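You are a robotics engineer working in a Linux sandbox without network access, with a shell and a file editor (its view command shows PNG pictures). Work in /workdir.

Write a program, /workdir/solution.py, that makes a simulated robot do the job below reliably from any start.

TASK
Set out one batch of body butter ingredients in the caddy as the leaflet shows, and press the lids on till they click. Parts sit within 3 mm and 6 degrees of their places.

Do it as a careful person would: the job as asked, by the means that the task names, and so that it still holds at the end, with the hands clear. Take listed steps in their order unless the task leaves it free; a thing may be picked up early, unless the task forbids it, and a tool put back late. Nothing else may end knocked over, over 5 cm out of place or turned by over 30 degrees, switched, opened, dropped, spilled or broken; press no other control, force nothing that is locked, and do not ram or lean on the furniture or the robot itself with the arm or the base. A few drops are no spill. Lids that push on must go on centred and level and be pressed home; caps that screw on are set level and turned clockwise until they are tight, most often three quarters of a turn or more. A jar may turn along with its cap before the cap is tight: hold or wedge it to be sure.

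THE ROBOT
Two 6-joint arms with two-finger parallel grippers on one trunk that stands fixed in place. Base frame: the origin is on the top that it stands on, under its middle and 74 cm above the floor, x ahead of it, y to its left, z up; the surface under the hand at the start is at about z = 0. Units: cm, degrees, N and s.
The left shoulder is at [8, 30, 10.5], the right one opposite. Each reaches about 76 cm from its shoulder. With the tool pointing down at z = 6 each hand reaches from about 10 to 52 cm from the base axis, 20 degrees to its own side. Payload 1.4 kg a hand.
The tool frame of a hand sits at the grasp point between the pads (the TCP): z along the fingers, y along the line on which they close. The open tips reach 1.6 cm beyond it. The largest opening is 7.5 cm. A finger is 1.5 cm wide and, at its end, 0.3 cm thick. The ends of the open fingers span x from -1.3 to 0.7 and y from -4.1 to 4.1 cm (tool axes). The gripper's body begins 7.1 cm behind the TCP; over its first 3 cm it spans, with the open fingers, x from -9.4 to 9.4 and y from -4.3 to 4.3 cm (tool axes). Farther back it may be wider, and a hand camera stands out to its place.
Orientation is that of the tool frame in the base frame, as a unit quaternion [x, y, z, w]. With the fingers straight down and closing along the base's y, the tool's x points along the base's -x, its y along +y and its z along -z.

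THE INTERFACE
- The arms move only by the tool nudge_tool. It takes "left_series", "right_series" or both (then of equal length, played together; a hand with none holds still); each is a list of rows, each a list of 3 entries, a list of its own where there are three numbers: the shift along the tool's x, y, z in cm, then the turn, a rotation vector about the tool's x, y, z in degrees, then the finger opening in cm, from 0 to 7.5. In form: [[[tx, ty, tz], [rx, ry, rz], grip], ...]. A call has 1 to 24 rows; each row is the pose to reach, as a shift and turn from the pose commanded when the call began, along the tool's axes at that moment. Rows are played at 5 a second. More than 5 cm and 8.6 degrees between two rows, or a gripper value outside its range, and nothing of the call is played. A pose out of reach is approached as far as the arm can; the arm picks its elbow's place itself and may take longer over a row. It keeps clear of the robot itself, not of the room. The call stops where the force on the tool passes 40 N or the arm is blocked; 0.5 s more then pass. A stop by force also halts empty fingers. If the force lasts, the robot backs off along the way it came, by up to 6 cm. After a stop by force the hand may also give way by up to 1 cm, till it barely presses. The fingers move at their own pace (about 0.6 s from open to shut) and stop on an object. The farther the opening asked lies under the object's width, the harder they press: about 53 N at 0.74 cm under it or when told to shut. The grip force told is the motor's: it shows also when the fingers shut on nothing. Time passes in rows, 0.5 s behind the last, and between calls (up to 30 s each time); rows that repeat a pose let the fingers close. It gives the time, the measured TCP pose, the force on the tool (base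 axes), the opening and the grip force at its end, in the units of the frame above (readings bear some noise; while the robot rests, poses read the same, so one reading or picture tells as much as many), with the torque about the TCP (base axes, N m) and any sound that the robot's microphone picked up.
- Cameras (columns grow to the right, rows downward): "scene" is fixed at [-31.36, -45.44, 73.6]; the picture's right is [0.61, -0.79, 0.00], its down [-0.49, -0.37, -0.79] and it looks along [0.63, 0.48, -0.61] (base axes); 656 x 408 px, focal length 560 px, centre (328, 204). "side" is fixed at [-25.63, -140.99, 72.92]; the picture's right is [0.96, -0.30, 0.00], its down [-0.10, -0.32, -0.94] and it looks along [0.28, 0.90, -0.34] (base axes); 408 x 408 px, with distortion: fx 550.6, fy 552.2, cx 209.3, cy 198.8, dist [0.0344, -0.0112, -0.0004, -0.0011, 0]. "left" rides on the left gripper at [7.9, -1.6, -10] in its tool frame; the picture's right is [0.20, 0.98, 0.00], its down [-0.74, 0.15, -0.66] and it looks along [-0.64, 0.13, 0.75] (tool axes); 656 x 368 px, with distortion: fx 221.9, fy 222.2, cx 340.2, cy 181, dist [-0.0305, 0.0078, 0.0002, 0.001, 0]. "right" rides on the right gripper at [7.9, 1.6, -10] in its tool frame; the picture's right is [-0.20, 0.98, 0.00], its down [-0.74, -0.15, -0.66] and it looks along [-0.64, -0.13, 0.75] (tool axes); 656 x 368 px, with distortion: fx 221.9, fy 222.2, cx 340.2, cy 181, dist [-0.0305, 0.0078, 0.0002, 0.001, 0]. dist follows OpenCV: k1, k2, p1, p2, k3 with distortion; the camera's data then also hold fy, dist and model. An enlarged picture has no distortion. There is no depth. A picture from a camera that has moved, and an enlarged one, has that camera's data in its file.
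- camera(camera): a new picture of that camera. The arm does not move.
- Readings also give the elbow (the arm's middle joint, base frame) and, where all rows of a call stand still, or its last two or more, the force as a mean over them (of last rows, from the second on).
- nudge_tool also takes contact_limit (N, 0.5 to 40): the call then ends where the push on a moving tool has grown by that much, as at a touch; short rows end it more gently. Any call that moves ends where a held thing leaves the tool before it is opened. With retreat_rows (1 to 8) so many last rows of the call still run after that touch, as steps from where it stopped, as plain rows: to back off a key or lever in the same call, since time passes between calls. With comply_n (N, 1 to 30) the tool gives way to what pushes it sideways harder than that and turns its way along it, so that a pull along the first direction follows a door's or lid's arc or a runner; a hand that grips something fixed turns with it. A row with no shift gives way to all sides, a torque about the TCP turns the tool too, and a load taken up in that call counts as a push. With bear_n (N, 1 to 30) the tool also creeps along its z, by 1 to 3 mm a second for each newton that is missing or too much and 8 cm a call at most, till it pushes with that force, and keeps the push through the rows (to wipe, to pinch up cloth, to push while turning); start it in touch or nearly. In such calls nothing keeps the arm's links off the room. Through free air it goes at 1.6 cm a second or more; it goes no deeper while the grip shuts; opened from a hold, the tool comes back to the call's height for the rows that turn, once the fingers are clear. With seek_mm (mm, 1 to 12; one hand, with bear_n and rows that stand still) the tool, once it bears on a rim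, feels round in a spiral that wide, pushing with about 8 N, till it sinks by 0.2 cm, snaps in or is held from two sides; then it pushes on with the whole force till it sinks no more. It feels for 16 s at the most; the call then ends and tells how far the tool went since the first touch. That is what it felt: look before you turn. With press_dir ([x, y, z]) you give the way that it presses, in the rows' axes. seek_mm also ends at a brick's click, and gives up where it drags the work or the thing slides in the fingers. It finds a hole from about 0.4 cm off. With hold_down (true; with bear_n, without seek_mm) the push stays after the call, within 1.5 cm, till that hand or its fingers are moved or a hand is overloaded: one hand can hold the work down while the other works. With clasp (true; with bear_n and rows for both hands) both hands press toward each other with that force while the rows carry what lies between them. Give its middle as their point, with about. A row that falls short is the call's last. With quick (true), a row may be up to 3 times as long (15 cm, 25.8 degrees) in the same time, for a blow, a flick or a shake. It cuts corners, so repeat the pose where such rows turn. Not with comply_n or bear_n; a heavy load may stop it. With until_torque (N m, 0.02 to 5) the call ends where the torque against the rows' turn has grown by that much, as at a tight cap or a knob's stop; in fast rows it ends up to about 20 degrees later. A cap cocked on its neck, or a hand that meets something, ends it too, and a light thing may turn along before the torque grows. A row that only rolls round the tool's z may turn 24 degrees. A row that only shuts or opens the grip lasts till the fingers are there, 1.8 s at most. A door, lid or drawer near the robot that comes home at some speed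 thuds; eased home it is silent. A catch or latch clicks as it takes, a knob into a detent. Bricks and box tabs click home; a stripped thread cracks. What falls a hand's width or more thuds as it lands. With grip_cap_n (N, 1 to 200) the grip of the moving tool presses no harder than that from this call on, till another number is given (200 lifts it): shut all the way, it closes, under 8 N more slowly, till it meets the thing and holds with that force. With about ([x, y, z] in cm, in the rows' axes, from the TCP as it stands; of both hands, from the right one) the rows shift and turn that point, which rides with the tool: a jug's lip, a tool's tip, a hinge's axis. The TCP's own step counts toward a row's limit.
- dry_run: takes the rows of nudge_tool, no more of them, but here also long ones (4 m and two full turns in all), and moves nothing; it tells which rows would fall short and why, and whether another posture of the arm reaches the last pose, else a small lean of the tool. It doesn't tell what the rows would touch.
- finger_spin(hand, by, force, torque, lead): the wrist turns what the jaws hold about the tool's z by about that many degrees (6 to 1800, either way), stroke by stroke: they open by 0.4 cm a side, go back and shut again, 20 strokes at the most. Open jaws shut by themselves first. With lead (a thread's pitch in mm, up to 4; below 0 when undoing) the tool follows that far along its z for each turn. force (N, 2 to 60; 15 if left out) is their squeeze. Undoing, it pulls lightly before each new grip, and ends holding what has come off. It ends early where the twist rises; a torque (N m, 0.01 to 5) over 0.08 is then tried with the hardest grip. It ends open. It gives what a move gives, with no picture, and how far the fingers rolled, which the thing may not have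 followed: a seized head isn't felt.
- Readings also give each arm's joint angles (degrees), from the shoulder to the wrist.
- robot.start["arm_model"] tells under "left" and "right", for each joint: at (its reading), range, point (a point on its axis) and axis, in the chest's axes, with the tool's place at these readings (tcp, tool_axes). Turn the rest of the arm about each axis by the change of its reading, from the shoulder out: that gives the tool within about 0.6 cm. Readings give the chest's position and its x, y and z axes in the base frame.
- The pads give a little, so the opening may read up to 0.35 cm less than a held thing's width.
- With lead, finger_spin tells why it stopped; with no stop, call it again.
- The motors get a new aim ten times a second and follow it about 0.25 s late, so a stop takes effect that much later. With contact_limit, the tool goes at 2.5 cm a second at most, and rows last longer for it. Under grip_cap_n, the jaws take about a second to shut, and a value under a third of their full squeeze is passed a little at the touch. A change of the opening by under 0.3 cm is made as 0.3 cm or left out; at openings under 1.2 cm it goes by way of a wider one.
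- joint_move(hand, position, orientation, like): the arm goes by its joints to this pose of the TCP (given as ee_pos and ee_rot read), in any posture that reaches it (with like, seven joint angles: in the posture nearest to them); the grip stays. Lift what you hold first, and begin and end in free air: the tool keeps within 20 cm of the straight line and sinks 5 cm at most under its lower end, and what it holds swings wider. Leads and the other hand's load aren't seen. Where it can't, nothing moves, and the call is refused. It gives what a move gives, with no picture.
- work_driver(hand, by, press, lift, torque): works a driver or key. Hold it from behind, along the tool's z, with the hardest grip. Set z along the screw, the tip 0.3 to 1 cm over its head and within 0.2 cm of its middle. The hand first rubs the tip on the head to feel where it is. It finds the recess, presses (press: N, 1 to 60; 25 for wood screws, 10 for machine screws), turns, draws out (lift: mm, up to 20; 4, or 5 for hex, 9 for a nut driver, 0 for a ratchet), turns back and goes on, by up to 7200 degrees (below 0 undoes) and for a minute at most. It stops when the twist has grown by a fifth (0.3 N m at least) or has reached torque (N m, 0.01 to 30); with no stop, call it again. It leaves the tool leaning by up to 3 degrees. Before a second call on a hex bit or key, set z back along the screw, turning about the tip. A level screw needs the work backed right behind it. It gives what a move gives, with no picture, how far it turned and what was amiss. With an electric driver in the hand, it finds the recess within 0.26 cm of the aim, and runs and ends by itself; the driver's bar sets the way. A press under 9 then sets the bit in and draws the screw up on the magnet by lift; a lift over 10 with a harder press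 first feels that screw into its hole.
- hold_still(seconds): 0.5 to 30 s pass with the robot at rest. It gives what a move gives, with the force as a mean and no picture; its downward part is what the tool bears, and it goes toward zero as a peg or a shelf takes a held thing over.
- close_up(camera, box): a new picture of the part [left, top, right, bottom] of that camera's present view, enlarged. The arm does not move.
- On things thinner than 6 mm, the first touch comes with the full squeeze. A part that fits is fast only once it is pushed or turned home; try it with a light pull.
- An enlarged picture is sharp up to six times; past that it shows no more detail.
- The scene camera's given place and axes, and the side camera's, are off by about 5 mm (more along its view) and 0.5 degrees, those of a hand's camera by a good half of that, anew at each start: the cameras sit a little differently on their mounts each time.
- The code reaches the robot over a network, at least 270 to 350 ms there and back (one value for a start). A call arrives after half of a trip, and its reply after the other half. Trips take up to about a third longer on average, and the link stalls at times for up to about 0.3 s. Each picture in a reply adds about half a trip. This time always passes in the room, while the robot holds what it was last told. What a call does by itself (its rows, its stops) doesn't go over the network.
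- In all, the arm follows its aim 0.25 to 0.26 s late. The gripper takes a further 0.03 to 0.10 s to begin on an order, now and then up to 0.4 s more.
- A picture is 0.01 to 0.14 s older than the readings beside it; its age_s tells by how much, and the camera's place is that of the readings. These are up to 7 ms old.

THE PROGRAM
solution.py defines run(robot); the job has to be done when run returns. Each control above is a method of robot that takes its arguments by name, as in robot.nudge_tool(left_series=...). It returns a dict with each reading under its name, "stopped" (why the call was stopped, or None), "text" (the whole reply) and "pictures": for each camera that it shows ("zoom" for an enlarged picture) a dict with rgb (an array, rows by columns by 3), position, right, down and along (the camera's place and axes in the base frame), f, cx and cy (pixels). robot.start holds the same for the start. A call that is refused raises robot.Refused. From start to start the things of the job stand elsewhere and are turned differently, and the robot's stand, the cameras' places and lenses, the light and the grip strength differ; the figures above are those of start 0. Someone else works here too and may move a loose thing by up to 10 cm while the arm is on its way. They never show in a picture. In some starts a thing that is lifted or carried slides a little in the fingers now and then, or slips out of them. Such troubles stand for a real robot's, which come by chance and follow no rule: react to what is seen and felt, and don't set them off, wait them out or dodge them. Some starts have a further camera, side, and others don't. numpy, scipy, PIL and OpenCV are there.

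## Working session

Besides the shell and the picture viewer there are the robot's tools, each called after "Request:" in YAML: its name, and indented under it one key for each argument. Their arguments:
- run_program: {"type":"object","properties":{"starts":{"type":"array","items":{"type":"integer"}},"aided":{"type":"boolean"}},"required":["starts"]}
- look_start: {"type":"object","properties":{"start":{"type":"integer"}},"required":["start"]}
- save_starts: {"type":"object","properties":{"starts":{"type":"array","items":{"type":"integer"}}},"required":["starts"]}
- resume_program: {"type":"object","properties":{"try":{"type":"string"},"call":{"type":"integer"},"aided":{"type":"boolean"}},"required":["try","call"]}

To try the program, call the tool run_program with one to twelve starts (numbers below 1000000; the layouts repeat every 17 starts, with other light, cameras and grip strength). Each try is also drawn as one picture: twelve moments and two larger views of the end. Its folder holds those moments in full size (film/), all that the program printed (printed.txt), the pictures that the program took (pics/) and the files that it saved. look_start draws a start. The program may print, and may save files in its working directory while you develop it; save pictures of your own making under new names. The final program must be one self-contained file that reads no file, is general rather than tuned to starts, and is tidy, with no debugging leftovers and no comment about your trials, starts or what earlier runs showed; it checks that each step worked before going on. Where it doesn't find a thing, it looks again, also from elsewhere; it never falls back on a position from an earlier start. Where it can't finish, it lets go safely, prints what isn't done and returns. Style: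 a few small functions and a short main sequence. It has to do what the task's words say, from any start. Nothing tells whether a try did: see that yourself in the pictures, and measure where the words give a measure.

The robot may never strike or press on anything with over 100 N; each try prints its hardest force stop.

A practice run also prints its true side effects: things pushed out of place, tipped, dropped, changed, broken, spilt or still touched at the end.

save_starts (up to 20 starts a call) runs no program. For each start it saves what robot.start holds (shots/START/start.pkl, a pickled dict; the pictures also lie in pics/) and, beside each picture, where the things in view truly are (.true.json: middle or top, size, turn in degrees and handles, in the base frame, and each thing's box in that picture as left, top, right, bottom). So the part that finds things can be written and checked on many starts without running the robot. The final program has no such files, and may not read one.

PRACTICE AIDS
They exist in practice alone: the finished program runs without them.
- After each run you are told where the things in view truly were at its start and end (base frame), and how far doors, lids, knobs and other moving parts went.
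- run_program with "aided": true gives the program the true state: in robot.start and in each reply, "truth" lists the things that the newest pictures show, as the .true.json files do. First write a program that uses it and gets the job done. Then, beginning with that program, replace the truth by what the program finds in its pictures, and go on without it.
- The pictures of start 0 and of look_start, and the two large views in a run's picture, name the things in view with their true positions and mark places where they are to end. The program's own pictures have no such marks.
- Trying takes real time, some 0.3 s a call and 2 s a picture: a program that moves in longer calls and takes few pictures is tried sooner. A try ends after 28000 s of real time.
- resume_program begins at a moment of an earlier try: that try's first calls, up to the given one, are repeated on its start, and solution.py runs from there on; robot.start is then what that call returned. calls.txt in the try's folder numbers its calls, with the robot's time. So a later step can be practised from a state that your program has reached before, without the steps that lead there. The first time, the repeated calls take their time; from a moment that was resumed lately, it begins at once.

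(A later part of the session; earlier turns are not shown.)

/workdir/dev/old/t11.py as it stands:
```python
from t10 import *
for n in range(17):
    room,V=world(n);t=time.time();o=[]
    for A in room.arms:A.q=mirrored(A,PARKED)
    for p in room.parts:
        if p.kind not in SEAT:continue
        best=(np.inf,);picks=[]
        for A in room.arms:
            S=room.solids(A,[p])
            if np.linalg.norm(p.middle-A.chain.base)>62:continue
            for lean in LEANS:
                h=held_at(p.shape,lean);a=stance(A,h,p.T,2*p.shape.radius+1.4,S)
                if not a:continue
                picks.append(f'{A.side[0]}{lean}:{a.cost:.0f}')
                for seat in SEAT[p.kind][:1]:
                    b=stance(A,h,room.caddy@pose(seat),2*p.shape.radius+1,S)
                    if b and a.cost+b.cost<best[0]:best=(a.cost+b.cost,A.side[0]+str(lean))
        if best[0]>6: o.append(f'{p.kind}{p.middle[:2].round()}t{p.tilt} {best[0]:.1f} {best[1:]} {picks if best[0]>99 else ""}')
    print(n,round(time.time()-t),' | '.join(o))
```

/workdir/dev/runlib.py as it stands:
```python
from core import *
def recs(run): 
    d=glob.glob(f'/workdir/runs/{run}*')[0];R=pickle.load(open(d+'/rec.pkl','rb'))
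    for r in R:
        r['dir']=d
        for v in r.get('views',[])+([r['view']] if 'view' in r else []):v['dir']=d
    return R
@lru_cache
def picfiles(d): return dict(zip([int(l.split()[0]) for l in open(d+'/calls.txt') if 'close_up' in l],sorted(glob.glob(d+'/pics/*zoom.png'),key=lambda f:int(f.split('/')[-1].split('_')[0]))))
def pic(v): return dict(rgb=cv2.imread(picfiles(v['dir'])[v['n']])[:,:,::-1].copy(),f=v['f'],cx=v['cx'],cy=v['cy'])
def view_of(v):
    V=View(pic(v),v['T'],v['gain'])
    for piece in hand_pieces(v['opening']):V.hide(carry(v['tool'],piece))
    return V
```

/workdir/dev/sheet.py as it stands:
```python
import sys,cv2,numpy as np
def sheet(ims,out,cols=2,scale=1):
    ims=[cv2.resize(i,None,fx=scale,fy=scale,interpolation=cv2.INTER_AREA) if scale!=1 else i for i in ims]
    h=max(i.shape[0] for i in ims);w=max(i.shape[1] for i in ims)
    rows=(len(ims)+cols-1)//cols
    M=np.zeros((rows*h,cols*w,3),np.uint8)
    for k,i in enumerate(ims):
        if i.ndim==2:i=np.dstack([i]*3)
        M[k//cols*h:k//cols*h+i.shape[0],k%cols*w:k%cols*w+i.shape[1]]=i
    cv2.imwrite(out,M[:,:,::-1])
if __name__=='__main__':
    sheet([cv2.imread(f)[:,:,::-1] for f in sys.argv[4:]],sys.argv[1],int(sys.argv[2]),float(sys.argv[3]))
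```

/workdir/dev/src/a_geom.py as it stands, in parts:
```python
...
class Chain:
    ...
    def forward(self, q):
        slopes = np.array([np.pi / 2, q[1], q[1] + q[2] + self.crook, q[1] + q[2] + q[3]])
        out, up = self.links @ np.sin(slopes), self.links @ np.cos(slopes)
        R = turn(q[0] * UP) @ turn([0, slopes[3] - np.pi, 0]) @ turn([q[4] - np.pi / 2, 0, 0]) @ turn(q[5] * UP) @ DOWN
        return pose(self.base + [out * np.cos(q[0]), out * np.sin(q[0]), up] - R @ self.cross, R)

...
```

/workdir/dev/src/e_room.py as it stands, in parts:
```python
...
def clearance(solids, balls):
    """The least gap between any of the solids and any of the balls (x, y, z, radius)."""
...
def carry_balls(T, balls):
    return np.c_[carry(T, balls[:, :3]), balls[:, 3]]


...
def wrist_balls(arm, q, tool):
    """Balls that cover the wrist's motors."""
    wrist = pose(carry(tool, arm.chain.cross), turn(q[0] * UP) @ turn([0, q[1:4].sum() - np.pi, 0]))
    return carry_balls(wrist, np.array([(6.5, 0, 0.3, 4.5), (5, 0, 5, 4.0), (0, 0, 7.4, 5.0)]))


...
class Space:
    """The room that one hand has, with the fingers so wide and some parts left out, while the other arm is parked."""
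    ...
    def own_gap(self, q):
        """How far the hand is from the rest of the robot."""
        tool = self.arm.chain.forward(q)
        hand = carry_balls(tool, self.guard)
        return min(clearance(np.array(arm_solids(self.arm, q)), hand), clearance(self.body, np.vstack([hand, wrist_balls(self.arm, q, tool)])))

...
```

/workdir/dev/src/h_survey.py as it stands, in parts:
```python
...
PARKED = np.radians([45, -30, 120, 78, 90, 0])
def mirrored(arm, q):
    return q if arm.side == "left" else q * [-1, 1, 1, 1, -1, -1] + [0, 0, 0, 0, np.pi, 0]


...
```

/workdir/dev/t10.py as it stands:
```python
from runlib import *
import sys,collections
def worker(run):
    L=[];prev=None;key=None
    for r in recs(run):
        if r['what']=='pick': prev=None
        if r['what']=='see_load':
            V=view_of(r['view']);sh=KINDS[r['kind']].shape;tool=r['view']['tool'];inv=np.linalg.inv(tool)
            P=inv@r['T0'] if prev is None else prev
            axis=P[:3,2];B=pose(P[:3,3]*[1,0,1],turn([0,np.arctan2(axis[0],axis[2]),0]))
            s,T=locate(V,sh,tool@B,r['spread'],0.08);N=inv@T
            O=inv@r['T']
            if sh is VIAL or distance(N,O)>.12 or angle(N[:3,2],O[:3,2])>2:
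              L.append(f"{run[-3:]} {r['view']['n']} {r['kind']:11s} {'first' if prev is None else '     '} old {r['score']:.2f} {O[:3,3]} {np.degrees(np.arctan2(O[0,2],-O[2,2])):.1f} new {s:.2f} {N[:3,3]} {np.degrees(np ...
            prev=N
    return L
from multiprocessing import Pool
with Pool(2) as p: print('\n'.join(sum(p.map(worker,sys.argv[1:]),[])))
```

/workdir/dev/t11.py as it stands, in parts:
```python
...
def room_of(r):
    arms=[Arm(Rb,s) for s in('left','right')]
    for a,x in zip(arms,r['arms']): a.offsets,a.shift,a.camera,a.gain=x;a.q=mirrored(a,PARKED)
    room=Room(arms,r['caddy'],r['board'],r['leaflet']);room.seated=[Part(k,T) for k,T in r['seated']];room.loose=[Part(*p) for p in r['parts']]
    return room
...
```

```bash
cd /workdir/dev; sed -n 266,314p /workdir/runs/019_start198/log.txt | cut -c1-240
```

```text
[595 1145s] PLAN lid [ 48.02 -31.94   1.96] right lean 30 cost 2.1 -> [-8.2  3.6  2.3]
[597 1150s]    sight/inspect lid 0.71 [ 48.16 -31.87   1.21] moved [ 0.14  0.07 -0.75] 6deg err [-0.04  0.03 -0.29] tilt 19/20
[599 1156s]   lower done [ 48.16 -31.99   5.59] open 6.98 0.22661154248484486
[600 1156s]    sight/pick lid 0.75 [ 48.17 -31.78   1.23] moved [ 0.01  0.08 -0.64] 0deg err [-0.03  0.12 -0.27] tilt 19/20
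[603 1162s]    settle 3 calls [0.02 0.07 0.11]
[604 1164s]   lower done [ 48.04 -31.81   2.66] open 6.98 0.1518238196391206
[607 1168s]    sight/see_load lid 0.51 [ 48.09 -31.83   4.85] moved [ 0.05 -0.05 -0.08] 1deg err [-0.01  0.27 -0.25] tilt 18/20
[607 1168s]   pick done [ 48.01 -31.76   6.23] open 5.11 
[609 1173s]    caddy share 1.00 seen 0.31 [35.52 -0.61  3.67] yaw -90.8 tilt 0.7
[610 1173s]    sight/see_seated pot 0.55 [39.19  7.63  4.43] moved [0.01 0.03 0.06] 1deg err [-0.01  0.33  0.33] tilt 1/0
[611 1173s]    sight/see_load lid 0.54 [36.87  4.31 12.83] moved [ 0.03 -0.01 -0.01] 1deg err [-0.03  0.21  0.13] tilt 1/2
[613 1180s]   lower done [38.73  7.25  8.53] open 5.11 0.43000652802136713
[614 1180s]    caddy share 1.00 seen 0.28 [35.3  -0.49  3.78] yaw -90.9 tilt 0.7
[615 1180s]    sight/see_load lid 0.55 [39.01  7.69  7.24] moved [ 0.02 -0.    0.  ] 1deg err [-0.19  0.39  0.24] tilt 1/2
[620 1191s]    settle 5 calls [ 0.01 -0.14 -0.09]
[620 1191s]   align done [38.7   7.12  8.7 ] open 5.11 
[621 1193s]   insert done [38.65  7.32  7.42] open 5.11 
[623 1196s]   let_go done [38.7   7.42 11.43] open 6.21 
[624 1196s]    caddy share 0.96 seen 0.15 [35.36 -0.19  3.62] yaw -90.7 tilt 0.1
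[625 1196s]    sight/see_seated lid 0.78 [38.92  7.77  6.13] moved [-0.1  -0.29  0.2 ] 1deg err [-0.28  0.47  0.23] tilt 1/0
[628 1208s]   lower done [38.75  8.12 10.93] open 0.0 0.16956972846127427
[629 1208s]    caddy share 0.69 seen 0.83 [35.72 -0.14  3.51] yaw -89.8 tilt 0.4
[633 1216s]    settle 4 calls [-0.01  0.02 -0.04]
[634 1219s]   lower done [39.18  8.15  8.69] open 0.0 0.307804605565067
[635 1223s]   ! nudge_tool {'bear_n': 30} stopped:  ['heard: snap'] [-5.0, 3.1, 25.2] [39.49, 8.46, 7.93] 0.0
[641 1233s]   press done left lean 10 1
[642 1233s]    caddy share 0.70 seen 0.89 [35.59 -0.23  3.51] yaw -90.1 tilt 0.5
[643 1233s]    sight/see_seated lid 0.80 [39.25  6.98  5.76] moved [ 0.07 -1.08 -0.02] 1deg err [-0.05 -0.22 -0.04] tilt 0/0
[645 1238s]   lower done [38.85  8.1  10.84] open 3.37 0.26360953953307825
[646 1238s]    caddy share 0.71 seen 0.86 [35.57 -0.24  3.5 ] yaw -90.1 tilt 0.4
[649 1243s]    settle 3 calls [ 0.01 -0.01  0.03]
[650 1246s]   lower done [38.81  8.13  8.4 ] open 0.0 0.23101939708035862
[651 1250s]   ! nudge_tool {'bear_n': 30} stopped:  [] [-4.2, 2.3, 26.6] [39.31, 8.4, 7.91] 0.0
[656 1258s]   press done left lean 9 0
[657 1258s]    caddy share 0.69 seen 0.89 [35.6  -0.27  3.52] yaw -90.1 tilt 0.5
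[658 1258s]    sight/see_seated lid 0.78 [39.27  6.91  5.72] moved [ 0.09 -1.12 -0.05] 0deg err [-0.13 -0.29 -0.08] tilt 1/0
[660 1265s]   lower done [39.02  8.   11.11] open 0.0 0.13625663992606632
[661 1265s]    caddy share 0.71 seen 0.85 [35.65 -0.22  3.5 ] yaw -89.9 tilt 0.3
[664 1271s]    settle 3 calls [ 0.02 -0.02 -0.11]
[665 1273s]   lower done [39.06  8.14  8.65] open 0.0 0.23900971859984435
[666 1277s]   ! nudge_tool {'bear_n': 30} stopped:  [] [-4.6, 2.6, 26.3] [39.35, 8.57, 7.92] 0.0
[671 1286s]   press done left lean 10 0
[672 1286s]    caddy share 0.72 seen 0.88 [35.64 -0.24  3.51] yaw -90.1 tilt 0.4
[673 1286s]    sight/see_seated lid 0.82 [39.32  6.92  5.72] moved [ 0.09 -1.13 -0.08] 0deg err [-0.08 -0.18 -0.08] tilt 0/0
[673 1286s] TROUBLE the lid does not lie flat
[710 1364s] survey caddy [35.61 -1.05] cocoa butter 0.48 [36.5 18.8  1.9] 2; tea tree 0.44 [ 19.9 -11.    4.6] 1; clove 0.44 [21.7  7.5  4.6] 1; lavender 0.43 [10.8 -8.5  3.6] 1; cocoa butter 0.37 [44.  26.4  1.8] 2
[712 1378s]    caddy share 1.00 seen 0.87 [35.66 -1.16  3.5 ] yaw -90.0 tilt 0.4
[713 1378s]    sight/see_seated lid 0.83 [39.33  7.06  5.74] moved [ 0.09 -0.09 -0.  ] 0deg err [-0.07 -0.04 -0.06] tilt 1/0
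[713 1378s] PLAN tea tree [ 19.91 -10.99   4.58] right lean 10 cost 0.9 -> [ 9.5 -4.2  2.2]
```

```bash
cd /workdir/dev; grep -n "PLAN\|TROUBLE\| ! " /workdir/runs/019_start189/log.txt | grep -v bear_n | cut -c1-330 | head -30; echo;  grep -n "PLAN\|TROUBLE\| ! " /workdir/runs/019_start193/log.txt | grep -v bear_n | cut -c1-330 | tail -28; cat dry.py | head -40
```

```text
2:[36 71s] PLAN pot [ 42.75 -20.46   3.04] right lean 10 cost 0.8 -> [8.2 3.6 0.6]
21:[65 129s] PLAN pot [ 33.44 -20.42   2.92] right lean 20 cost 1.0 -> [0.  3.6 0.6]
40:[93 173s] PLAN pot [  9.96 -17.63   1.95] left lean 20 cost 1.5 -> [-8.2  3.6  0.6]
45:[104 199s]   ! nudge_tool {'contact_limit': 10} stopped:  ["left hand out of reach, approached as far as the arm can: row 3 (row 3: the arm would meet the robot's body; short by 0.5 cm and 0.0 degrees)"] [0.2, 1.1, 0.0] [9.11, -18.22, 6.09] 6.19
47:[104 199s] TROUBLE the fingers do not get round the pot
49:[142 279s] PLAN pot [ 10.04 -17.65   1.97] left lean 30 cost 2.6 -> [-8.2  3.6  0.6]
54:[154 313s]   ! nudge_tool {'contact_limit': 10} stopped:  ["left hand out of reach, approached as far as the arm can: row 5 (row 5: the arm would meet the robot's body; short by 0.5 cm and 0.0 degrees)"] [0.2, 0.4, 0.3] [9.17, -18.19, 5.48] 6.19
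56:[154 313s] TROUBLE the fingers do not get round the pot
57:[155 314s]   ! nudge_tool {} stopped:  ["left hand out of reach, approached as far as the arm can: row 1 (row 1: the arm would meet the robot's body; short by 4.2 cm and 1.0 degrees)"] [0.2, 1.3, -0.1] [9.17, -18.08, 5.48] 6.19
58:[155 314s] TROUBLE the arm was stopped on its way
60:[191 389s] PLAN pot [ 12.54 -17.99   1.98] left lean 30 cost 1.8 -> [-8.2  3.6  0.6]
79:[222 452s] PLAN beeswax [28.47 20.62  1.77] left lean 20 cost 1.0 -> [-8.2  3.6 -0.1]
102:[260 510s] PLAN shea butter [30.3  28.    1.78] left lean 20 cost 1.0 -> [ 0.   3.6 -0.1]
125:[296 566s] PLAN shea butter [43.21 19.43  1.79] left lean 20 cost 1.2 -> [0.  3.6 1.4]
145:[327 615s] PLAN coconut oil [10.27 13.16  0.86] right lean 20 cost 1.0 -> [ 8.2  3.6 -0.1]
165:[358 671s] PLAN coconut oil [36.6  26.64  1.8 ] left lean 30 cost 1.4 -> [8.2 3.6 1.4]
185:[388 721s] PLAN lid [ 33.73 -29.46   1.75] right lean 20 cost 1.0 -> [0.  3.6 2.3]
222:[449 821s] PLAN lid [ 26.4  -33.84   1.83] right lean 10 cost 1.1 -> [8.2 3.6 2.3]
253:[501 905s] PLAN lid [ 48.32 -33.74   1.24] right lean 30 cost 1.2 -> [-8.2  3.6  2.3]
281:[548 988s] PLAN tea tree [10.59 -9.48  3.52] right lean 10 cost 1.0 -> [ 9.5 -4.2  2.2]
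300:[577 1039s] PLAN lavender [17.28 -2.17  2.66] right lean 90 cost 16.7 -> ('spot', array([ 22.4, -22. ,   2.4]), array([ 0.71, -0.71,  0.  ]))
309:[591 1073s]   ! nudge_tool {'contact_limit': 6} stopped: stopped in row 5 (right hand): touch [] [-0.3, 0.2, 0.0] [22.46, -22.26, 3.34] 2.79
312:[593 1076s] PLAN lavender [ 22.4 -22.    2.4] right lean 60 cost 3.6 -> ('spot', array([ 37.4, -22. ,   4.5]), array([ 0., -0.,  1.]))
323:[610 1114s] PLAN lavender [ 37.4 -22.    4.5] right lean 20 cost 1.0 -> [-9.5 -4.2  2.2]

2:[36 69s] PLAN pot [ 24.   -22.89   3.07] right lean 10 cost 0.9 -> [8.2 3.6 0.6]
21:[64 127s] PLAN pot [ 45.8  -18.27   3.01] right lean 20 cost 1.1 -> [0.  3.6 0.6]
40:[95 176s] PLAN pot [ 33.62 -18.56   2.94] right lean 20 cost 1.4 -> [-8.2  3.6  0.6]
62:[133 237s] PLAN beeswax [29.04 19.02  1.84] left lean 20 cost 1.2 -> [-8.2  3.6 -0.1]
85:[166 289s] PLAN shea butter [29.12 30.97  1.87] left lean 20 cost 1.3 -> [ 0.   3.6 -0.1]
108:[202 343s] PLAN shea butter [46.26  3.54  1.82] left lean 20 cost 1.4 -> [0.  3.6 1.4]
131:[238 396s] PLAN coconut oil [ 8.37 15.29  0.87] right lean 20 cost 1.1 -> [ 8.2  3.6 -0.1]
151:[272 456s] PLAN coconut oil [31.25 25.15  1.8 ] left lean 30 cost 1.4 -> [8.2 3.6 1.4]
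171:[302 506s] PLAN lid [ 32.69 -26.57   1.8 ] right lean 20 cost 1.0 -> [0.  3.6 2.3]
214:[379 628s] PLAN lid [ 46.42 -34.77   1.36] right lean 30 cost 1.5 -> [-8.2  3.6  2.3]
263:[464 768s] PLAN lid [ 16.42 -33.81   1.34] right lean -10 cost 2.8 -> [8.2 3.6 2.3]
294:[518 860s] PLAN tea tree [ 21.97 -12.94   4.6 ] right lean 10 cost 0.9 -> [ 9.5 -4.2  2.2]
316:[552 910s] PLAN lavender [ 10.69 -13.52   1.62] left lean 60 cost 5.1 -> ('spot', array([ 22.4, -10. ,   4.5]), array([ 0., -0.,  1.]))
317:[555 927s]   ! nudge_tool {} stopped:  ['left hand out of reach, approached as far as the arm can: row 14 (row 14: the arm would meet the other arm; short by 0.7 cm and 2.0 degrees)'] [0.2, 1.0, -0.6] [17.39, -7.21, 20.56] 4.39
318:[555 927s] TROUBLE the arm was stopped on its way
320:[593 1007s] PLAN lavender [ 10.76 -13.64   1.58] left lean -50 cost 7.2 -> ('spot', array([ 22.4, -10. ,   4.5]), array([ 0., -0.,  1.]))
321:[594 1024s]   ! nudge_tool {} stopped:  ['left hand out of reach, approached as far as the arm can: row 20 (row 20: the arm would meet the other arm; short by 3.5 cm and 3.0 degrees)'] [1.0, 2.2, -1.3] [10.48, -10.64, 13.38] 4.39
322:[594 1024s] TROUBLE the arm was stopped on its way
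324:[631 1101s] PLAN lavender [ 10.7  -13.6    1.54] left lean 55 cost 8.3 -> ('spot', array([ 22.4, -10. ,   4.5]), array([ 0., -0.,  1.]))
325:[633 1125s]   ! nudge_tool {} stopped:  ['left hand out of reach, approached as far as the arm can: row 13 (row 13: the arm would meet the other arm; short by 1.0 cm and 3.0 degrees)'] [1.6, 1.4, -0.9] [15.22, -6.21, 14.49] 4.39
326:[633 1125s] TROUBLE the arm was stopped on its way
328:[671 1204s] PLAN lavender [ 10.7  -13.62   1.59] left lean 50 cost 9.2 -> ('spot', array([ 22.4, -10. ,   4.5]), array([ 0., -0.,  1.]))
329:[673 1229s]   ! nudge_tool {} stopped:  ['left hand out of reach, approached as far as the arm can: row 13 (row 13: the arm would meet the other arm; short by 1.4 cm and 4.0 degrees)'] [-0.1, 0.3, 0.3] [15.34, -5.93, 15.14] 4.39
330:[673 1229s] TROUBLE the arm was stopped on its way
332:[711 1308s] PLAN lavender [ 10.76 -13.6    1.75] right lean -55 cost 11.0 -> ('spot', array([ 32.4, -28. ,   4.5]), array([ 0., -0.,  1.]))
343:[728 1357s] PLAN lavender [ 32.4 -28.    4.5] right lean 20 cost 1.0 -> [-9.5 -4.2  2.2]
from core import *
import types
def make(seed,N):
    rng=np.random.default_rng(seed)
    st=pickle.load(open('/workdir/shots/0/start.pkl','rb'));A,B=[Arm(types.SimpleNamespace(start=st),s) for s in('left','right')]
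    parked=B.forward(mirrored(B,PARKED));S=np.array(arm_solids(B,parked)+TRUNK);out=[]
    def gap(T,op):
        b=carry_balls(T,hand_balls(A,op));return min(clearance(S,np.vstack([b,wrist_balls(A,T)])),clearance(np.array(arm_solids(A,T)),b))
    while len(out)<N:
        own=len(out)%3<2;op=rng.choice([3.5,5.2,6.8]);z=rng.choice([rng.uniform(1.3,5),rng.uniform(2,16)])
        if own:
            a=np.radians(rng.uniform(-110,110));d=np.array([np.cos(a),np.sin(a),0]);p=np.array([8,30,z])+d*rng.uniform(13,22);head=a
            v=-unit(d+rng.normal(size=3)*[.3,.3,.1])
        else:
            p=np.array([rng.uniform(12,26),rng.uniform(-28,10),z]);head=np.arctan2(p[1]-30,p[0]-8);v=unit(np.array([-1,0,0])+rng.normal(size=3)*[.3,.6,.1])
        R=turn((head+np.radians(rng.uniform(-120,120)))*UP)@turn([np.radians(rng.normal()*6),0,0])@turn([0,-np.radians(rng.uniform(-45,25) if own else rng.uniform(-40,55)),0])@DOWN
        Ts=[pose(p+v*s,R) for s in np.arange(0,15,1.)]
        if slack(A,Ts[0])<2 or gap(Ts[0],op)<3:continue
        g=[gap(T,op) for T in Ts];k=next((i for i,x in enumerate(g) if x<-2.2),None)
        if k is None or min(slack(A,T) for T in Ts[:k+1])<1 or Ts[k][2,3]<1:continue
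        j=max(i for i in range(k) if g[i]>=3)
        q=A.inverse(Ts[0]);q0=A.inverse(pose([32,30,12],DOWN));mid=np.r_[q[0],q0[1:]]
        way=[A.forward(x) for x in (*np.linspace(q0,mid,4)[1:],*np.linspace(mid,q,4)[1:])]+[Ts[j],Ts[k]]
        out.append((way,op))
    return out
if __name__=='__main__':
    for s in map(int,sys.argv[1:]):pickle.dump(make(s,450),open(f'/workdir/dev/dry{s}.pkl','wb'))
```

```bash
cd /workdir/runs; echo shares; cat 01[5-9]*/log.txt | grep "caddy share" | awk '{print $5}' | sort | uniq -c | tr '\n' ';'; echo; echo seen; cat 01[5-9]*/log.txt | grep "caddy share" | awk '{print substr($7,1,3)}' | sort | uniq -c | tr '\n' ';'; echo; for k in lid pot beeswax shea coconut lavender tea; do echo -n "$k: "; cat 01[6-9]*/log.txt | grep "see_seated $k" | sed 's/.*see_seated [a-z ]* \(0\.[0-9]*\) .*/\1/' | sort | head -12 | tr '\n' ' '; echo; done
```

```text
shares
      1 0.00;      1 0.22;      2 0.69;      1 0.70;      2 0.71;      1 0.72;      1 0.74;      2 0.76;      1 0.77;      1 0.78;      1 0.79;      1 0.81;      1 0.82;      1 0.83;      1 0.84;      1 0.85;      1 0.86;      2 0.87;      3 0.88;      4 0.89;      3 0.90;      6 0.91;      4 0.92;      5 0.93;     23 0.94;     36 0.95;     61 0.96;     34 0.97;     36 0.98;     92 0.99;    503 1.00;
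seen
      1 0.0;     14 0.1;     49 0.2;    103 0.3;     62 0.4;     69 0.5;    183 0.6;    142 0.7;     98 0.8;     84 0.9;     27 1.0;
lid: 0.39 0.40 0.56 0.66 0.68 0.70 0.70 0.70 0.71 0.71 0.73 0.74 
pot: 0.45 0.46 0.46 0.47 0.47 0.47 0.47 0.49 0.50 0.51 0.51 0.51 
beeswax: 0.65 0.67 0.68 0.70 0.70 0.71 0.72 0.77 
shea: 0.47 0.52 0.53 0.56 0.59 0.60 0.62 0.63 0.65 0.66 0.68 0.69 
coconut: 0.51 0.53 0.55 0.56 0.58 0.59 0.61 0.66 0.66 0.70 0.72 0.72 
lavender: 0.39 0.41 0.45 0.47 0.49 0.49 0.51 0.52 
tea: 0.38 0.41 0.42 0.43 0.44 0.46 0.48 0.48 0.49 0.51 
```

```bash
cd /workdir/dev; cat core.py | head -30; cat > t12.py <<'E'
from t11 import *
def links(arm,q):
    c=arm.chain;sl=np.array([np.pi/2,q[1],q[1]+q[2]+c.crook,q[1]+q[2]+q[3]])
    o=np.cumsum(c.links*np.sin(sl));u=np.cumsum(c.links*np.cos(sl))
    return c.base+np.c_[o*np.cos(q[0]),o*np.sin(q[0]),u]
for run,ns in (('019_start193',(555,594,633,673)),('019_start189',(104,154,155))):
    R=recs(run);room=room_of([r for r in R if r['what']=='survey'][0]);A,B=room.arms
    print(links(B,mirrored(B,PARKED)).round(1).tolist())
    for r in R:
        if r['what']=='play' and r['n'] in ns:
            sp=Space(room,A,4.4 if '193' in run else 6.2);q=r['q'];T=A.chain.forward(q)
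            hand=carry_balls(T,sp.guard);w=wrist_balls(A,q,T)
            print(r['n'],np.degrees(q).round(),links(A,q).round(1).tolist(),'tcp',T[:3,3].round(1),'x',T[:3,0].round(2),'z',T[:3,2].round(2))
            print('   hand',[round(clearance(s[None],hand),1) for s in sp.body],'wrist',[round(clearance(s[None],w),1) for s in sp.body], 'ball',np.argmin([clearance(sp.body,h[None]) for h in hand]),'aim',[round(sp.own_gap(j),1) for j in r['joints']])
E
python t12.py
```

```text
import glob,os,pickle,sys,time
os.environ.setdefault('OPENBLAS_NUM_THREADS','1')
for _f in sorted(glob.glob('/workdir/dev/src/*.py')): exec(compile(open(_f).read(),_f,'exec'))
np.set_printoptions(suppress=True,linewidth=220,precision=2)
from sheet import sheet
def camT(p): return pose(p['position'],Rotation.from_matrix(np.array([p['right'],p['down'],p['along']]).T).as_matrix())
def draw(view,outline,T,im=None,col=(255,0,0),raw=None):
    im=np.clip(np.nan_to_num(view.rgb),0,255).astype(np.uint8).copy() if im is None else im
    P=outline(carry(np.linalg.inv(T),view.T[:3,3]))[0]
    for u in view.project(carry(T,P)):
        if np.abs(u).max()<5000: cv2.circle(im,(int(round(u[0])),int(round(u[1]))),0,col,-1)
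    return im
def draw_solids(view,solids,im,col=(255,0,0)):
    for s in solids:
        T=np.linalg.inv(np.vstack([s[:12].reshape(3,4),[0,0,0,1]]));h,r,a,b=s[12:]
        t=np.linspace(0,2*np.pi,33)+.01;ring=np.c_[r*np.cos(t)+a*np.sign(np.cos(t)),r*np.sin(t)+b*np.sign(np.sin(t)),0*t]
        U=[np.clip(view.project(carry(T,ring+[0,0,z])),-3000,3000).astype(np.int32) for z in (0,h)]
        cv2.polylines(im,U,True,col);cv2.polylines(im,[cv2.convexHull(np.vstack(U))],True,col)
    return im
def draw_balls(view,balls,im,col=(0,255,0)):
    for b in balls: cv2.circle(im,tuple(view.project(b[:3]).astype(int)),int(b[3]*view.scale(b[:3])),col)
    return im
def up(p,k,box):
    p=dict(p);x0,y0,x1,y1=box
    p['rgb']=cv2.resize(p['rgb'][y0:y1,x0:x1],None,fx=k,fy=k,interpolation=cv2.INTER_CUBIC);p['f']*=k;p['cx']=(p['cx']-x0+.5)*k-.5;p['cy']=(p['cy']-y0+.5)*k-.5
    return p
def dataset(n):
    import data,types
    D=data.load(n);cal=pickle.load(open('/workdir/dev/cal.pkl','rb'))[n]
    arms=[Arm(types.SimpleNamespace(start=D['start']),s) for s in('left','right')]
[[7.4, -31.4, 10.5], [-1.9, -22.1, 33.4], [15.4, -39.4, 39.4], [16.5, -40.5, 32.1]]
555 [-88.  23.  65.  83. 114. -60.] [[6.1, 28.0, 10.5], [6.4, 17.7, 34.8], [7.2, -6.5, 41.7], [7.2, -7.6, 34.4]] tcp [17.4 -7.2 20.5] x [0.77 0.57 0.27] z [ 0.41 -0.13 -0.91]
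   hand [np.float64(14.7), np.float64(11.9), np.float64(8.4), np.float64(17.9), np.float64(15.1), np.float64(8.3), np.float64(11.0)] wrist [np.float64(27.0), np.float64(24.1), np.float64(11.9), np.float64(25.2), np.float64(20.5), np.float64(4.5), np.float64(8.4)] ball 4 aim [np.float64(10.2), np.float64(10.6), np.float64(11.1), np.float64(11.5), np.float64(11.9), np.float64(12.3), np.float64(12.6), np.float64(13.0), np.float64(13.4), np.float64(12.4), np.float64(10.6), np.float64(9.2), np.float64(6.8), np.float64(3.8), np.float64(1.2), np.float64(-0.5), np.float64(-0.2), np.float64(2.1), np.float64(2.1)]
594 [-92.  23.  77.  75. 125.  98.] [[5.9, 28.0, 10.5], [5.5, 17.8, 34.8], [4.6, -7.4, 36.7], [4.6, -8.1, 29.3]] tcp [ 10.5 -10.6  13.4] x [-0.82 -0.17 -0.55] z [ 0.57 -0.11 -0.81]
   hand [np.float64(9.8), np.float64(7.3), np.float64(6.7), np.float64(8.7), np.float64(10.8), np.float64(7.5), np.float64(12.4)] wrist [np.float64(21.9), np.float64(19.2), np.float64(8.5), np.float64(19.9), np.float64(15.9), np.float64(2.0), np.float64(10.1)] ball 3 aim [np.float64(4.1), np.float64(6.0), np.float64(7.9), np.float64(9.8), np.float64(11.7), np.float64(13.4), np.float64(14.6), np.float64(15.2), np.float64(15.8), np.float64(16.5), np.float64(17.1), np.float64(15.9), np.float64(14.0), np.float64(12.2), np.float64(10.7), np.float64(9.5), np.float64(8.7), np.float64(5.1), np.float64(2.2), np.float64(0.6), np.float64(1.3), np.float64(1.3)]
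633 [-92.  26.  76.  78. 118. -50.] [[5.9, 28.0, 10.5], [5.4, 16.6, 34.3], [4.3, -8.6, 35.0], [4.3, -8.6, 27.6]] tcp [15.2 -6.2 14.5] x [0.7  0.61 0.36] z [ 0.47 -0.02 -0.88]
   hand [np.float64(8.2), np.float64(5.8), np.float64(5.0), np.float64(11.3), np.float64(10.9), np.float64(8.0), np.float64(12.9)] wrist [np.float64(20.0), np.float64(17.5), np.float64(8.5), np.float64(17.4), np.float64(13.8), np.float64(1.8), np.float64(10.3)] ball 9 aim [np.float64(8.6), np.float64(9.0), np.float64(9.5), np.float64(10.0), np.float64(10.5), np.float64(11.0), np.float64(11.5), np.float64(11.0), np.float64(9.6), np.float64(7.4), np.float64(5.0), np.float64(2.8), np.float64(1.2), np.float64(0.5), np.float64(0.6), np.float64(1.8), np.float64(2.9), np.float64(2.8), np.float64(2.8)]
673 [-92.  26.  75.  80. 118. -48.] [[5.9, 28.0, 10.5], [5.5, 16.5, 34.3], [4.6, -8.7, 35.7], [4.6, -8.6, 28.3]] tcp [15.3 -5.9 15.1] x [0.68 0.64 0.35] z [ 0.47 -0.01 -0.88]
   hand [np.float64(8.8), np.float64(6.4), np.float64(5.3), np.float64(12.1), np.float64(11.3), np.float64(8.2), np.float64(12.7)] wrist [np.float64(20.6), np.float64(18.0), np.float64(8.9), np.float64(18.0), np.float64(14.2), np.float64(1.8), np.float64(10.0)] ball 9 aim [np.float64(8.5), np.float64(8.9), np.float64(9.4), np.float64(9.9), np.float64(10.3), np.float64(10.8), np.float64(11.3), np.float64(11.0), np.float64(9.6), np.float64(7.1), np.float64(4.7), np.float64(2.5), np.float64(0.9), np.float64(0.4), np.float64(0.4), np.float64(1.8), np.float64(3.1), np.float64(2.8), np.float64(2.8)]
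[[7.4, -31.4, 10.5], [-1.9, -22.1, 33.4], [15.4, -39.4, 39.4], [16.5, -40.5, 32.1]]
104 [-85.  38.  69.  52.  80. -22.] [[6.2, 28.0, 10.5], [7.7, 11.9, 31.3], [10.0, -13.2, 30.0], [10.2, -15.9, 23.1]] tcp [  9.1 -18.2   6.1] x [ 0.29  0.87 -0.4 ] z [-0.14 -0.37 -0.92]
   hand [np.float64(9.9), np.float64(9.2), np.float64(10.3), np.float64(1.3), np.float64(1.9), np.float64(2.0), np.float64(4.5)] wrist [np.float64(21.8), np.float64(19.2), np.float64(14.2), np.float64(14.5), np.float64(8.3), np.float64(1.6), np.float64(2.5)] ball 5 aim [np.float64(1.3), np.float64(1.2), np.float64(1.2), np.float64(1.2), np.float64(1.2), np.float64(1.2)]
154 [-83.  29.  87.  33.  75. -22.] [[6.2, 28.0, 10.5], [7.8, 15.3, 33.6], [10.8, -9.1, 28.1], [11.2, -12.9, 21.7]] tcp [  9.2 -18.2   5.5] x [ 0.27  0.78 -0.56] z [-0.19 -0.53 -0.83]
   hand [np.float64(8.3), np.float64(8.5), np.float64(9.5), np.float64(1.2), np.float64(3.4), np.float64(3.6), np.float64(6.1)] wrist [np.float64(18.9), np.float64(16.2), np.float64(12.0), np.float64(14.6), np.float64(10.2), np.float64(4.5), np.float64(5.8)] ball 5 aim [np.float64(1.4), np.float64(1.3), np.float64(1.2), np.float64(1.2), np.float64(1.2), np.float64(1.2)]
155 [-83.  29.  87.  33.  75. -22.] [[6.2, 28.0, 10.5], [7.8, 15.3, 33.6], [10.8, -9.2, 28.1], [11.2, -12.9, 21.8]] tcp [  9.2 -18.1   5.5] x [ 0.27  0.79 -0.55] z [-0.19 -0.52 -0.83]
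   hand [np.float64(8.3), np.float64(8.5), np.float64(9.5), np.float64(1.3), np.float64(3.5), np.float64(3.7), np.float64(6.1)] wrist [np.float64(19.0), np.float64(16.3), np.float64(12.1), np.float64(14.6), np.float64(10.2), np.float64(4.4), np.float64(5.8)] ball 5 aim [np.float64(2.2), np.float64(1.3), np.float64(3.3), np.float64(6.0), np.float64(9.0), np.float64(11.4), np.float64(13.5), np.float64(15.9), np.float64(17.5), np.float64(16.8), np.float64(16.1), np.float64(15.4), np.float64(14.6), np.float64(13.8), np.float64(13.0), np.float64(13.0)]
```

View /workdir/start0/pics/000_side.png

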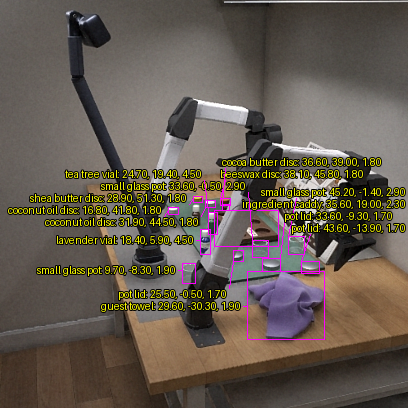

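```bash
cd /workdir/dev; cat dfit8.py; sed -n 1,40p dfit.py; ls /workdir/runs | grep -E "15[3-6]"; ls /workdir/runs/*start153; cat /workdir/runs/*start153/solution.py 2>/dev/null | tail -30
```

```text
from dfit2 import *
al=[d for d in D if d[2]!='free'];N=len(al);F=[frames(d[0]) for d in al];Ts=np.array([d[0] for d in al]);ops=np.array([d[1] for d in al])
inv=np.linalg.inv
qB=B.chain.inverse(parked);shB=pose(B.chain.base,turn(qB[0]*UP))@pose([B.chain.links[0],0,0],turn([0,qB[1],0]))
FR=dict(base=np.array([pose([6,30,0])]*N),sh=np.array([f[1] for f in F]),baseB=np.array([pose([6,-30,0])]*N),shB=np.array([shB]*N),o=np.array([pose()]*N),pole=np.array([pose([0,0,8],turn([0,-.33,0]))]*N))
FR={k:inv(v) for k,v in FR.items()};WR=np.array([f[2] for f in F])
def tr(M,B): return B[...,:3]@M[:,:3,:3].transpose(0,2,1)+M[:,None,:3,3]
def box(P,c,h,r):
    e=np.abs(P-c)-np.abs(h);return np.linalg.norm(np.maximum(e,0),axis=-1)+np.minimum(e.max(-1),0)-r
def hand(x):
    out=[]
    for (a,b,c,r),k in zip(x[:20].reshape(5,4),(1,1,1,0,0)):
        for s in(-1,1):out.append(np.c_[np.full(N,a),s*(b+k*ops/2),np.full(N,c),np.full(N,r)])
    for v in x[20:32].reshape(3,4):out.append(np.tile(v,(N,1)))
    H=np.stack(out,1);W=np.tile(x[32:44].reshape(3,4),(N,1,1))
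    return np.concatenate([tr(Ts,H),tr(WR,W)],1),np.concatenate([H[...,3],W[...,3]],1)
def gaps(x):
    P,r=hand(x);y=x[44:];L={k:tr(v,P) for k,v in FR.items()};g=[]
    for s in ('','B'):g+=[box(L['sh'+s],[y[0],0,14],[y[1],y[2],12],y[3]),box(L['sh'+s],[y[4],0,y[5]],[0,0,0],y[6]),box(L['base'+s],[0,0,y[7]],[y[19],y[8],0],y[9])]
    for a in g[:3]:a[:,13:]=99
    g+=[box(L['o'],[0,0,0],[0,0,y[10]],y[11]),box(L['o'],[y[17],0,0],[0,0,y[12]],y[13]),box(L['pole'],[y[14],0,30],[0,0,30],y[15])]
    return np.array([(a-r).min(1) for a in g]),np.array([(a-r).argmin(1) for a in g])
x0=np.array([0.3,1,.8,.7, 0,1.4,-2.5,1.1, -6.7,1.7,-4.8,1.5, -1,4.4,-7,2.7, -6.9,4.4,-7,2.9,  7.8,-1.8,-11.1,2., 4.9,-.9,-12,2, -4.4,0,-14,3.8,
   6.5,0,0,4.7, 5,0,5,4., 0,0,7.4,5.,
   .6,1.6,1,1.5, 0,0,5, 4.5,7.6,3.7, 1,5.3,9,4,0,2.8,0,0,0,.5])
if __name__=='__main__':
  for fs in (.7,.3):
    r=least_squares(lambda x:np.r_[gaps(x)[0].min(0),(x-x0)*.4],x0 if fs==.7 else r.x,loss='cauchy',f_scale=fs,max_nfev=30)
  print(r.x[:44].reshape(-1,4),r.x[44:],np.percentile(r.fun[:N],[1,5,10,25,50,75,90,95,99]));np.save('x8.npy',r.x)
  g,b=gaps(r.x);k=g.argmin(0);bb=b[k,np.arange(N)]
  import collections;G=collections.defaultdict(list)
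  for i in range(N):G[int(k[i]),int(bb[i]//2 if bb[i]<10 else bb[i]-5)].append(g[k[i],i])
  for kk in sorted(G):
    if len(G[kk])>5:print(kk,len(G[kk]),np.percentile(G[kk],[0,10,50,90,100]))
from core import *
import types,re,collections
st=pickle.load(open('/workdir/shots/0/start.pkl','rb'));A,B=[Arm(types.SimpleNamespace(start=st),s) for s in('left','right')]
D=[];C=collections.Counter()
for f in sorted(glob.glob('/workdir/runs/017*/data.pkl')):
    m,qB,L=pickle.load(open(f,'rb'))
    for i,(way,op,t) in enumerate(L):
        r=re.findall(r'row (\d+): ([^;]*); short by ([\d.]+) cm and ([\d.]+)',t)
        if not r:C[t[:30]]+=1;D.append((way[-1],op,'free',i%3<2));continue
        row,why,s,a=r[0];C[row,why]+=1
        if int(row)==8 and 'meet' in why:
            d=unit(way[-2][:3,3]-way[-1][:3,3]);D.append((pose(d*float(s))@way[-1],op,why,i%3<2))
parked=B.forward(qB)
if __name__=='__main__':
    print(C)
    S=np.array(arm_solids(B,parked)+TRUNK);G=collections.defaultdict(list)
    for T,op,why,own in D:
        b=carry_balls(T,hand_balls(A,op));w=np.vstack([b,wrist_balls(A,T)])
        g=[clearance(x[None],b) for x in arm_solids(A,T)]+[clearance(x[None],w) for x in S];k=int(np.argmin(g))
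        sol=(arm_solids(A,T)+list(S))[k];bi=int(np.argmin([clearance(sol[None],x[None]) for x in (b if k<3 else w)]))
        part='finger' if bi<56 else 'body' if bi<65 else 'cyl' if bi<68 else 'bracket' if bi<70 else 'cam' if bi==70 else 'wrist'
        G[why[-9:],k,part].append(g[k])
    for k in sorted(G):print(k,len(G[k]),np.percentile(G[k],[0,10,50,90,100]))
017_start153
017_start154
017_start155
017_start156
calls.txt
data.pkl
film
film.png
pics
printed.txt
solution.py
import sys; sys.path.insert(0,'/workdir/dev')
from core import *
def run(robot):
    A,B=Arm(robot,'left'),Arm(robot,'right');B.follow([mirrored(B,PARKED)]);A.line(pose([32,30,12],DOWN))
    I=np.linalg.inv(A.chain.forward(A.q+A.lag));L=[]
    for way,op in pickle.load(open(f'/workdir/dev/dry{os.getcwd()[-3:]}.pkl','rb')):
        rows=[[(I@X)[:3,3].tolist(),np.degrees(turn_of((I@X)[:3,:3])).tolist(),float(op)] for X in way]
        try:L.append((way,op,robot.dry_run(left_series=rows)['text']))
        except robot.Refused as e:L.append((way,op,'REF '+str(e)))
    pickle.dump((robot.start['arm_model'],B.q,L),open('data.pkl','wb'))
```

```bash
cd /workdir/dev; cat t3.py t6.py mock.py | head -80
```

```text
from core import *
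K=pickle.load(open('/workdir/dev/k1.pkl','rb'))
def pworld(n):
    room,V,T=world(n);room.loose=[]
    for s,k,P in K[n]:
        if s>(.235 if sum(p.kind==k for p in room.loose)<KINDS[k].stock else .35):room.loose.append(room.grounded(Part(k,P,s)))
    for A in room.arms:A.q=mirrored(A,PARKED)
    return room
if __name__=='__main__':
  for n in map(int,sys.argv[1:]):
    room=pworld(n);t=time.time();o=[]
    for step in leaflet_steps():
      while goals:=[g for g in step if g not in room.seated]:
        p=next_plan(room,goals)
        if p.arm is None:o.append('NONE '+goals[0].kind);break
        A=p.arm;sh=p.part.shape;h=p.held;a=take_stance(room,A,h,p.part).tool
        b=(seat_stance(room,A,h,p.goal,p.part) if p.goal else spot_stance(room,A,h,p.spot,p.part)).tool
        room.other(A).q=mirrored(room.other(A),PARKED)
        gaps=[]
        for tool,S in((a,Space(room,A,2*sh.radius+1.6,[p.part])),(b,Space(room,A,2*sh.radius,[p.part],Part(p.part.kind,h)))):
            q=A.inverse(tool@pose([0,0,-8]));g1,c=way_over(S,q)
            e1=min(S.gap(x) for x in np.linspace(A.q,c[0],5));A.q=c[-1]
            q=A.inverse(above(tool,RISE));g2,c=way_over(S,q)
            e2=min(S.gap(x) for x in np.linspace(c[-1],q,5));gaps+=[e1,g1,g2,e2];A.q=q
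        room.loose.remove(p.part);x=''
        if p.goal and sh is LID:
            B,T=press_stance(room,p.goal);x=f'/{B.side[0]}{angle(-T[:3,2],UP):.0f}'
        if p.goal:room.seated.append(p.goal)
        else:room.loose.append(room.settled(p.spot))
        o.append(f'{p.part.kind[:3]}:{A.side[0]}{p.lean}:{p.cost:.0f}'+('s%.1f'%abs(np.linalg.inv(h)[0,3]+.9*np.linalg.inv(h)[0,2])).replace('s0.0','')+x+(f'>{p.spot.middle.round()}{p.spot.T[:3,2].round(1)}' if p.spot else '')+(f'{np.round(gaps,1)}' if min(gaps)<.3 else ''))
    print(n,'%.0fs'%(time.time()-t),' '.join(o),flush=True)
from t3 import *
room=pworld(int(sys.argv[1]))
p=next(p for p in room.loose if p.kind==sys.argv[2])
print(p.middle,p.T[:3,2])
W=grips(room,p);print([(g.arm.side[0],g.lean,round(g.cost,1)) for g in W])
spots=[s for s in free_spots(room,p) if s.T[2,2]>.99]
for lean in range(-70,75,5):
    print(lean,sum(spot_stance(room,room.arms[0],held_at(p.shape.hold,lean),s,p).tool is not None for s in spots),end='; ')
from vis import *
class Mock:
    class Refused(Exception):pass
    def __init__(s,n):
        s.start=pickle.load(open(f'/workdir/shots/{n%17}/start.pkl','rb'));s.r={k:v for k,v in s.start.items()};s.n=0;s.t=0
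        s.T={k:pose(s.r[k+'_ee_pos'],Rot.from_quat(s.r[k+'_ee_rot']).as_matrix()) for k in('left','right')}
        s.K={k:Kin(s.start,k) for k in s.T};s.q={k:s.K[k].q0 for k in s.T}
    def nudge_tool(s,**kw):
        for k in s.T:
            rows=kw.get(k+'_series')
            if not rows:continue
            assert len(rows)<=24;s.t+=len(rows)*.2+1
            pp=np.zeros(6)
            for r in rows:
                v=np.r_[r[0],r[1]];assert np.linalg.norm((v-pp)[:3])<=5 and np.linalg.norm((v-pp)[3:])<=8.6,(v,pp);pp=v
                T=s.T[k]@pose(v[:3],rv(np.radians(v[3:])));s.q[k],ok=s.K[k].ik(T,s.q[k]);assert ok,np.degrees(s.q[k])
            s.T[k]=T;s.r[k+'_ee_pos']=T[:3,3].tolist();s.r[k+'_ee_rot']=Rot.from_matrix(T[:3,:3]).as_quat().tolist()
            s.r[k+'_joint angles']=np.insert(np.degrees(s.q[k]),2,0).tolist();s.r[k+'_opening']=rows[-1][2]
        return dict(s.r)
    def dry_run(s,**kw):return dict(text='short')
    def hold_still(s,**kw):return dict(s.r)
    def camera(s,camera):return dict(pictures=s.start["pictures"])
    def close_up(s,camera,box):
        assert all(0<=b for b in box);return dict(pictures=dict(zoom=s.start['pictures'][camera]))
if __name__=='__main__':
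    import runpy,sys
    os.chdir('/tmp')
    for n in sys.argv[1:]:
        m=Mock(int(n));runpy.run_path('/workdir/solution.py')['run'](m);print('ok',m.t)
```

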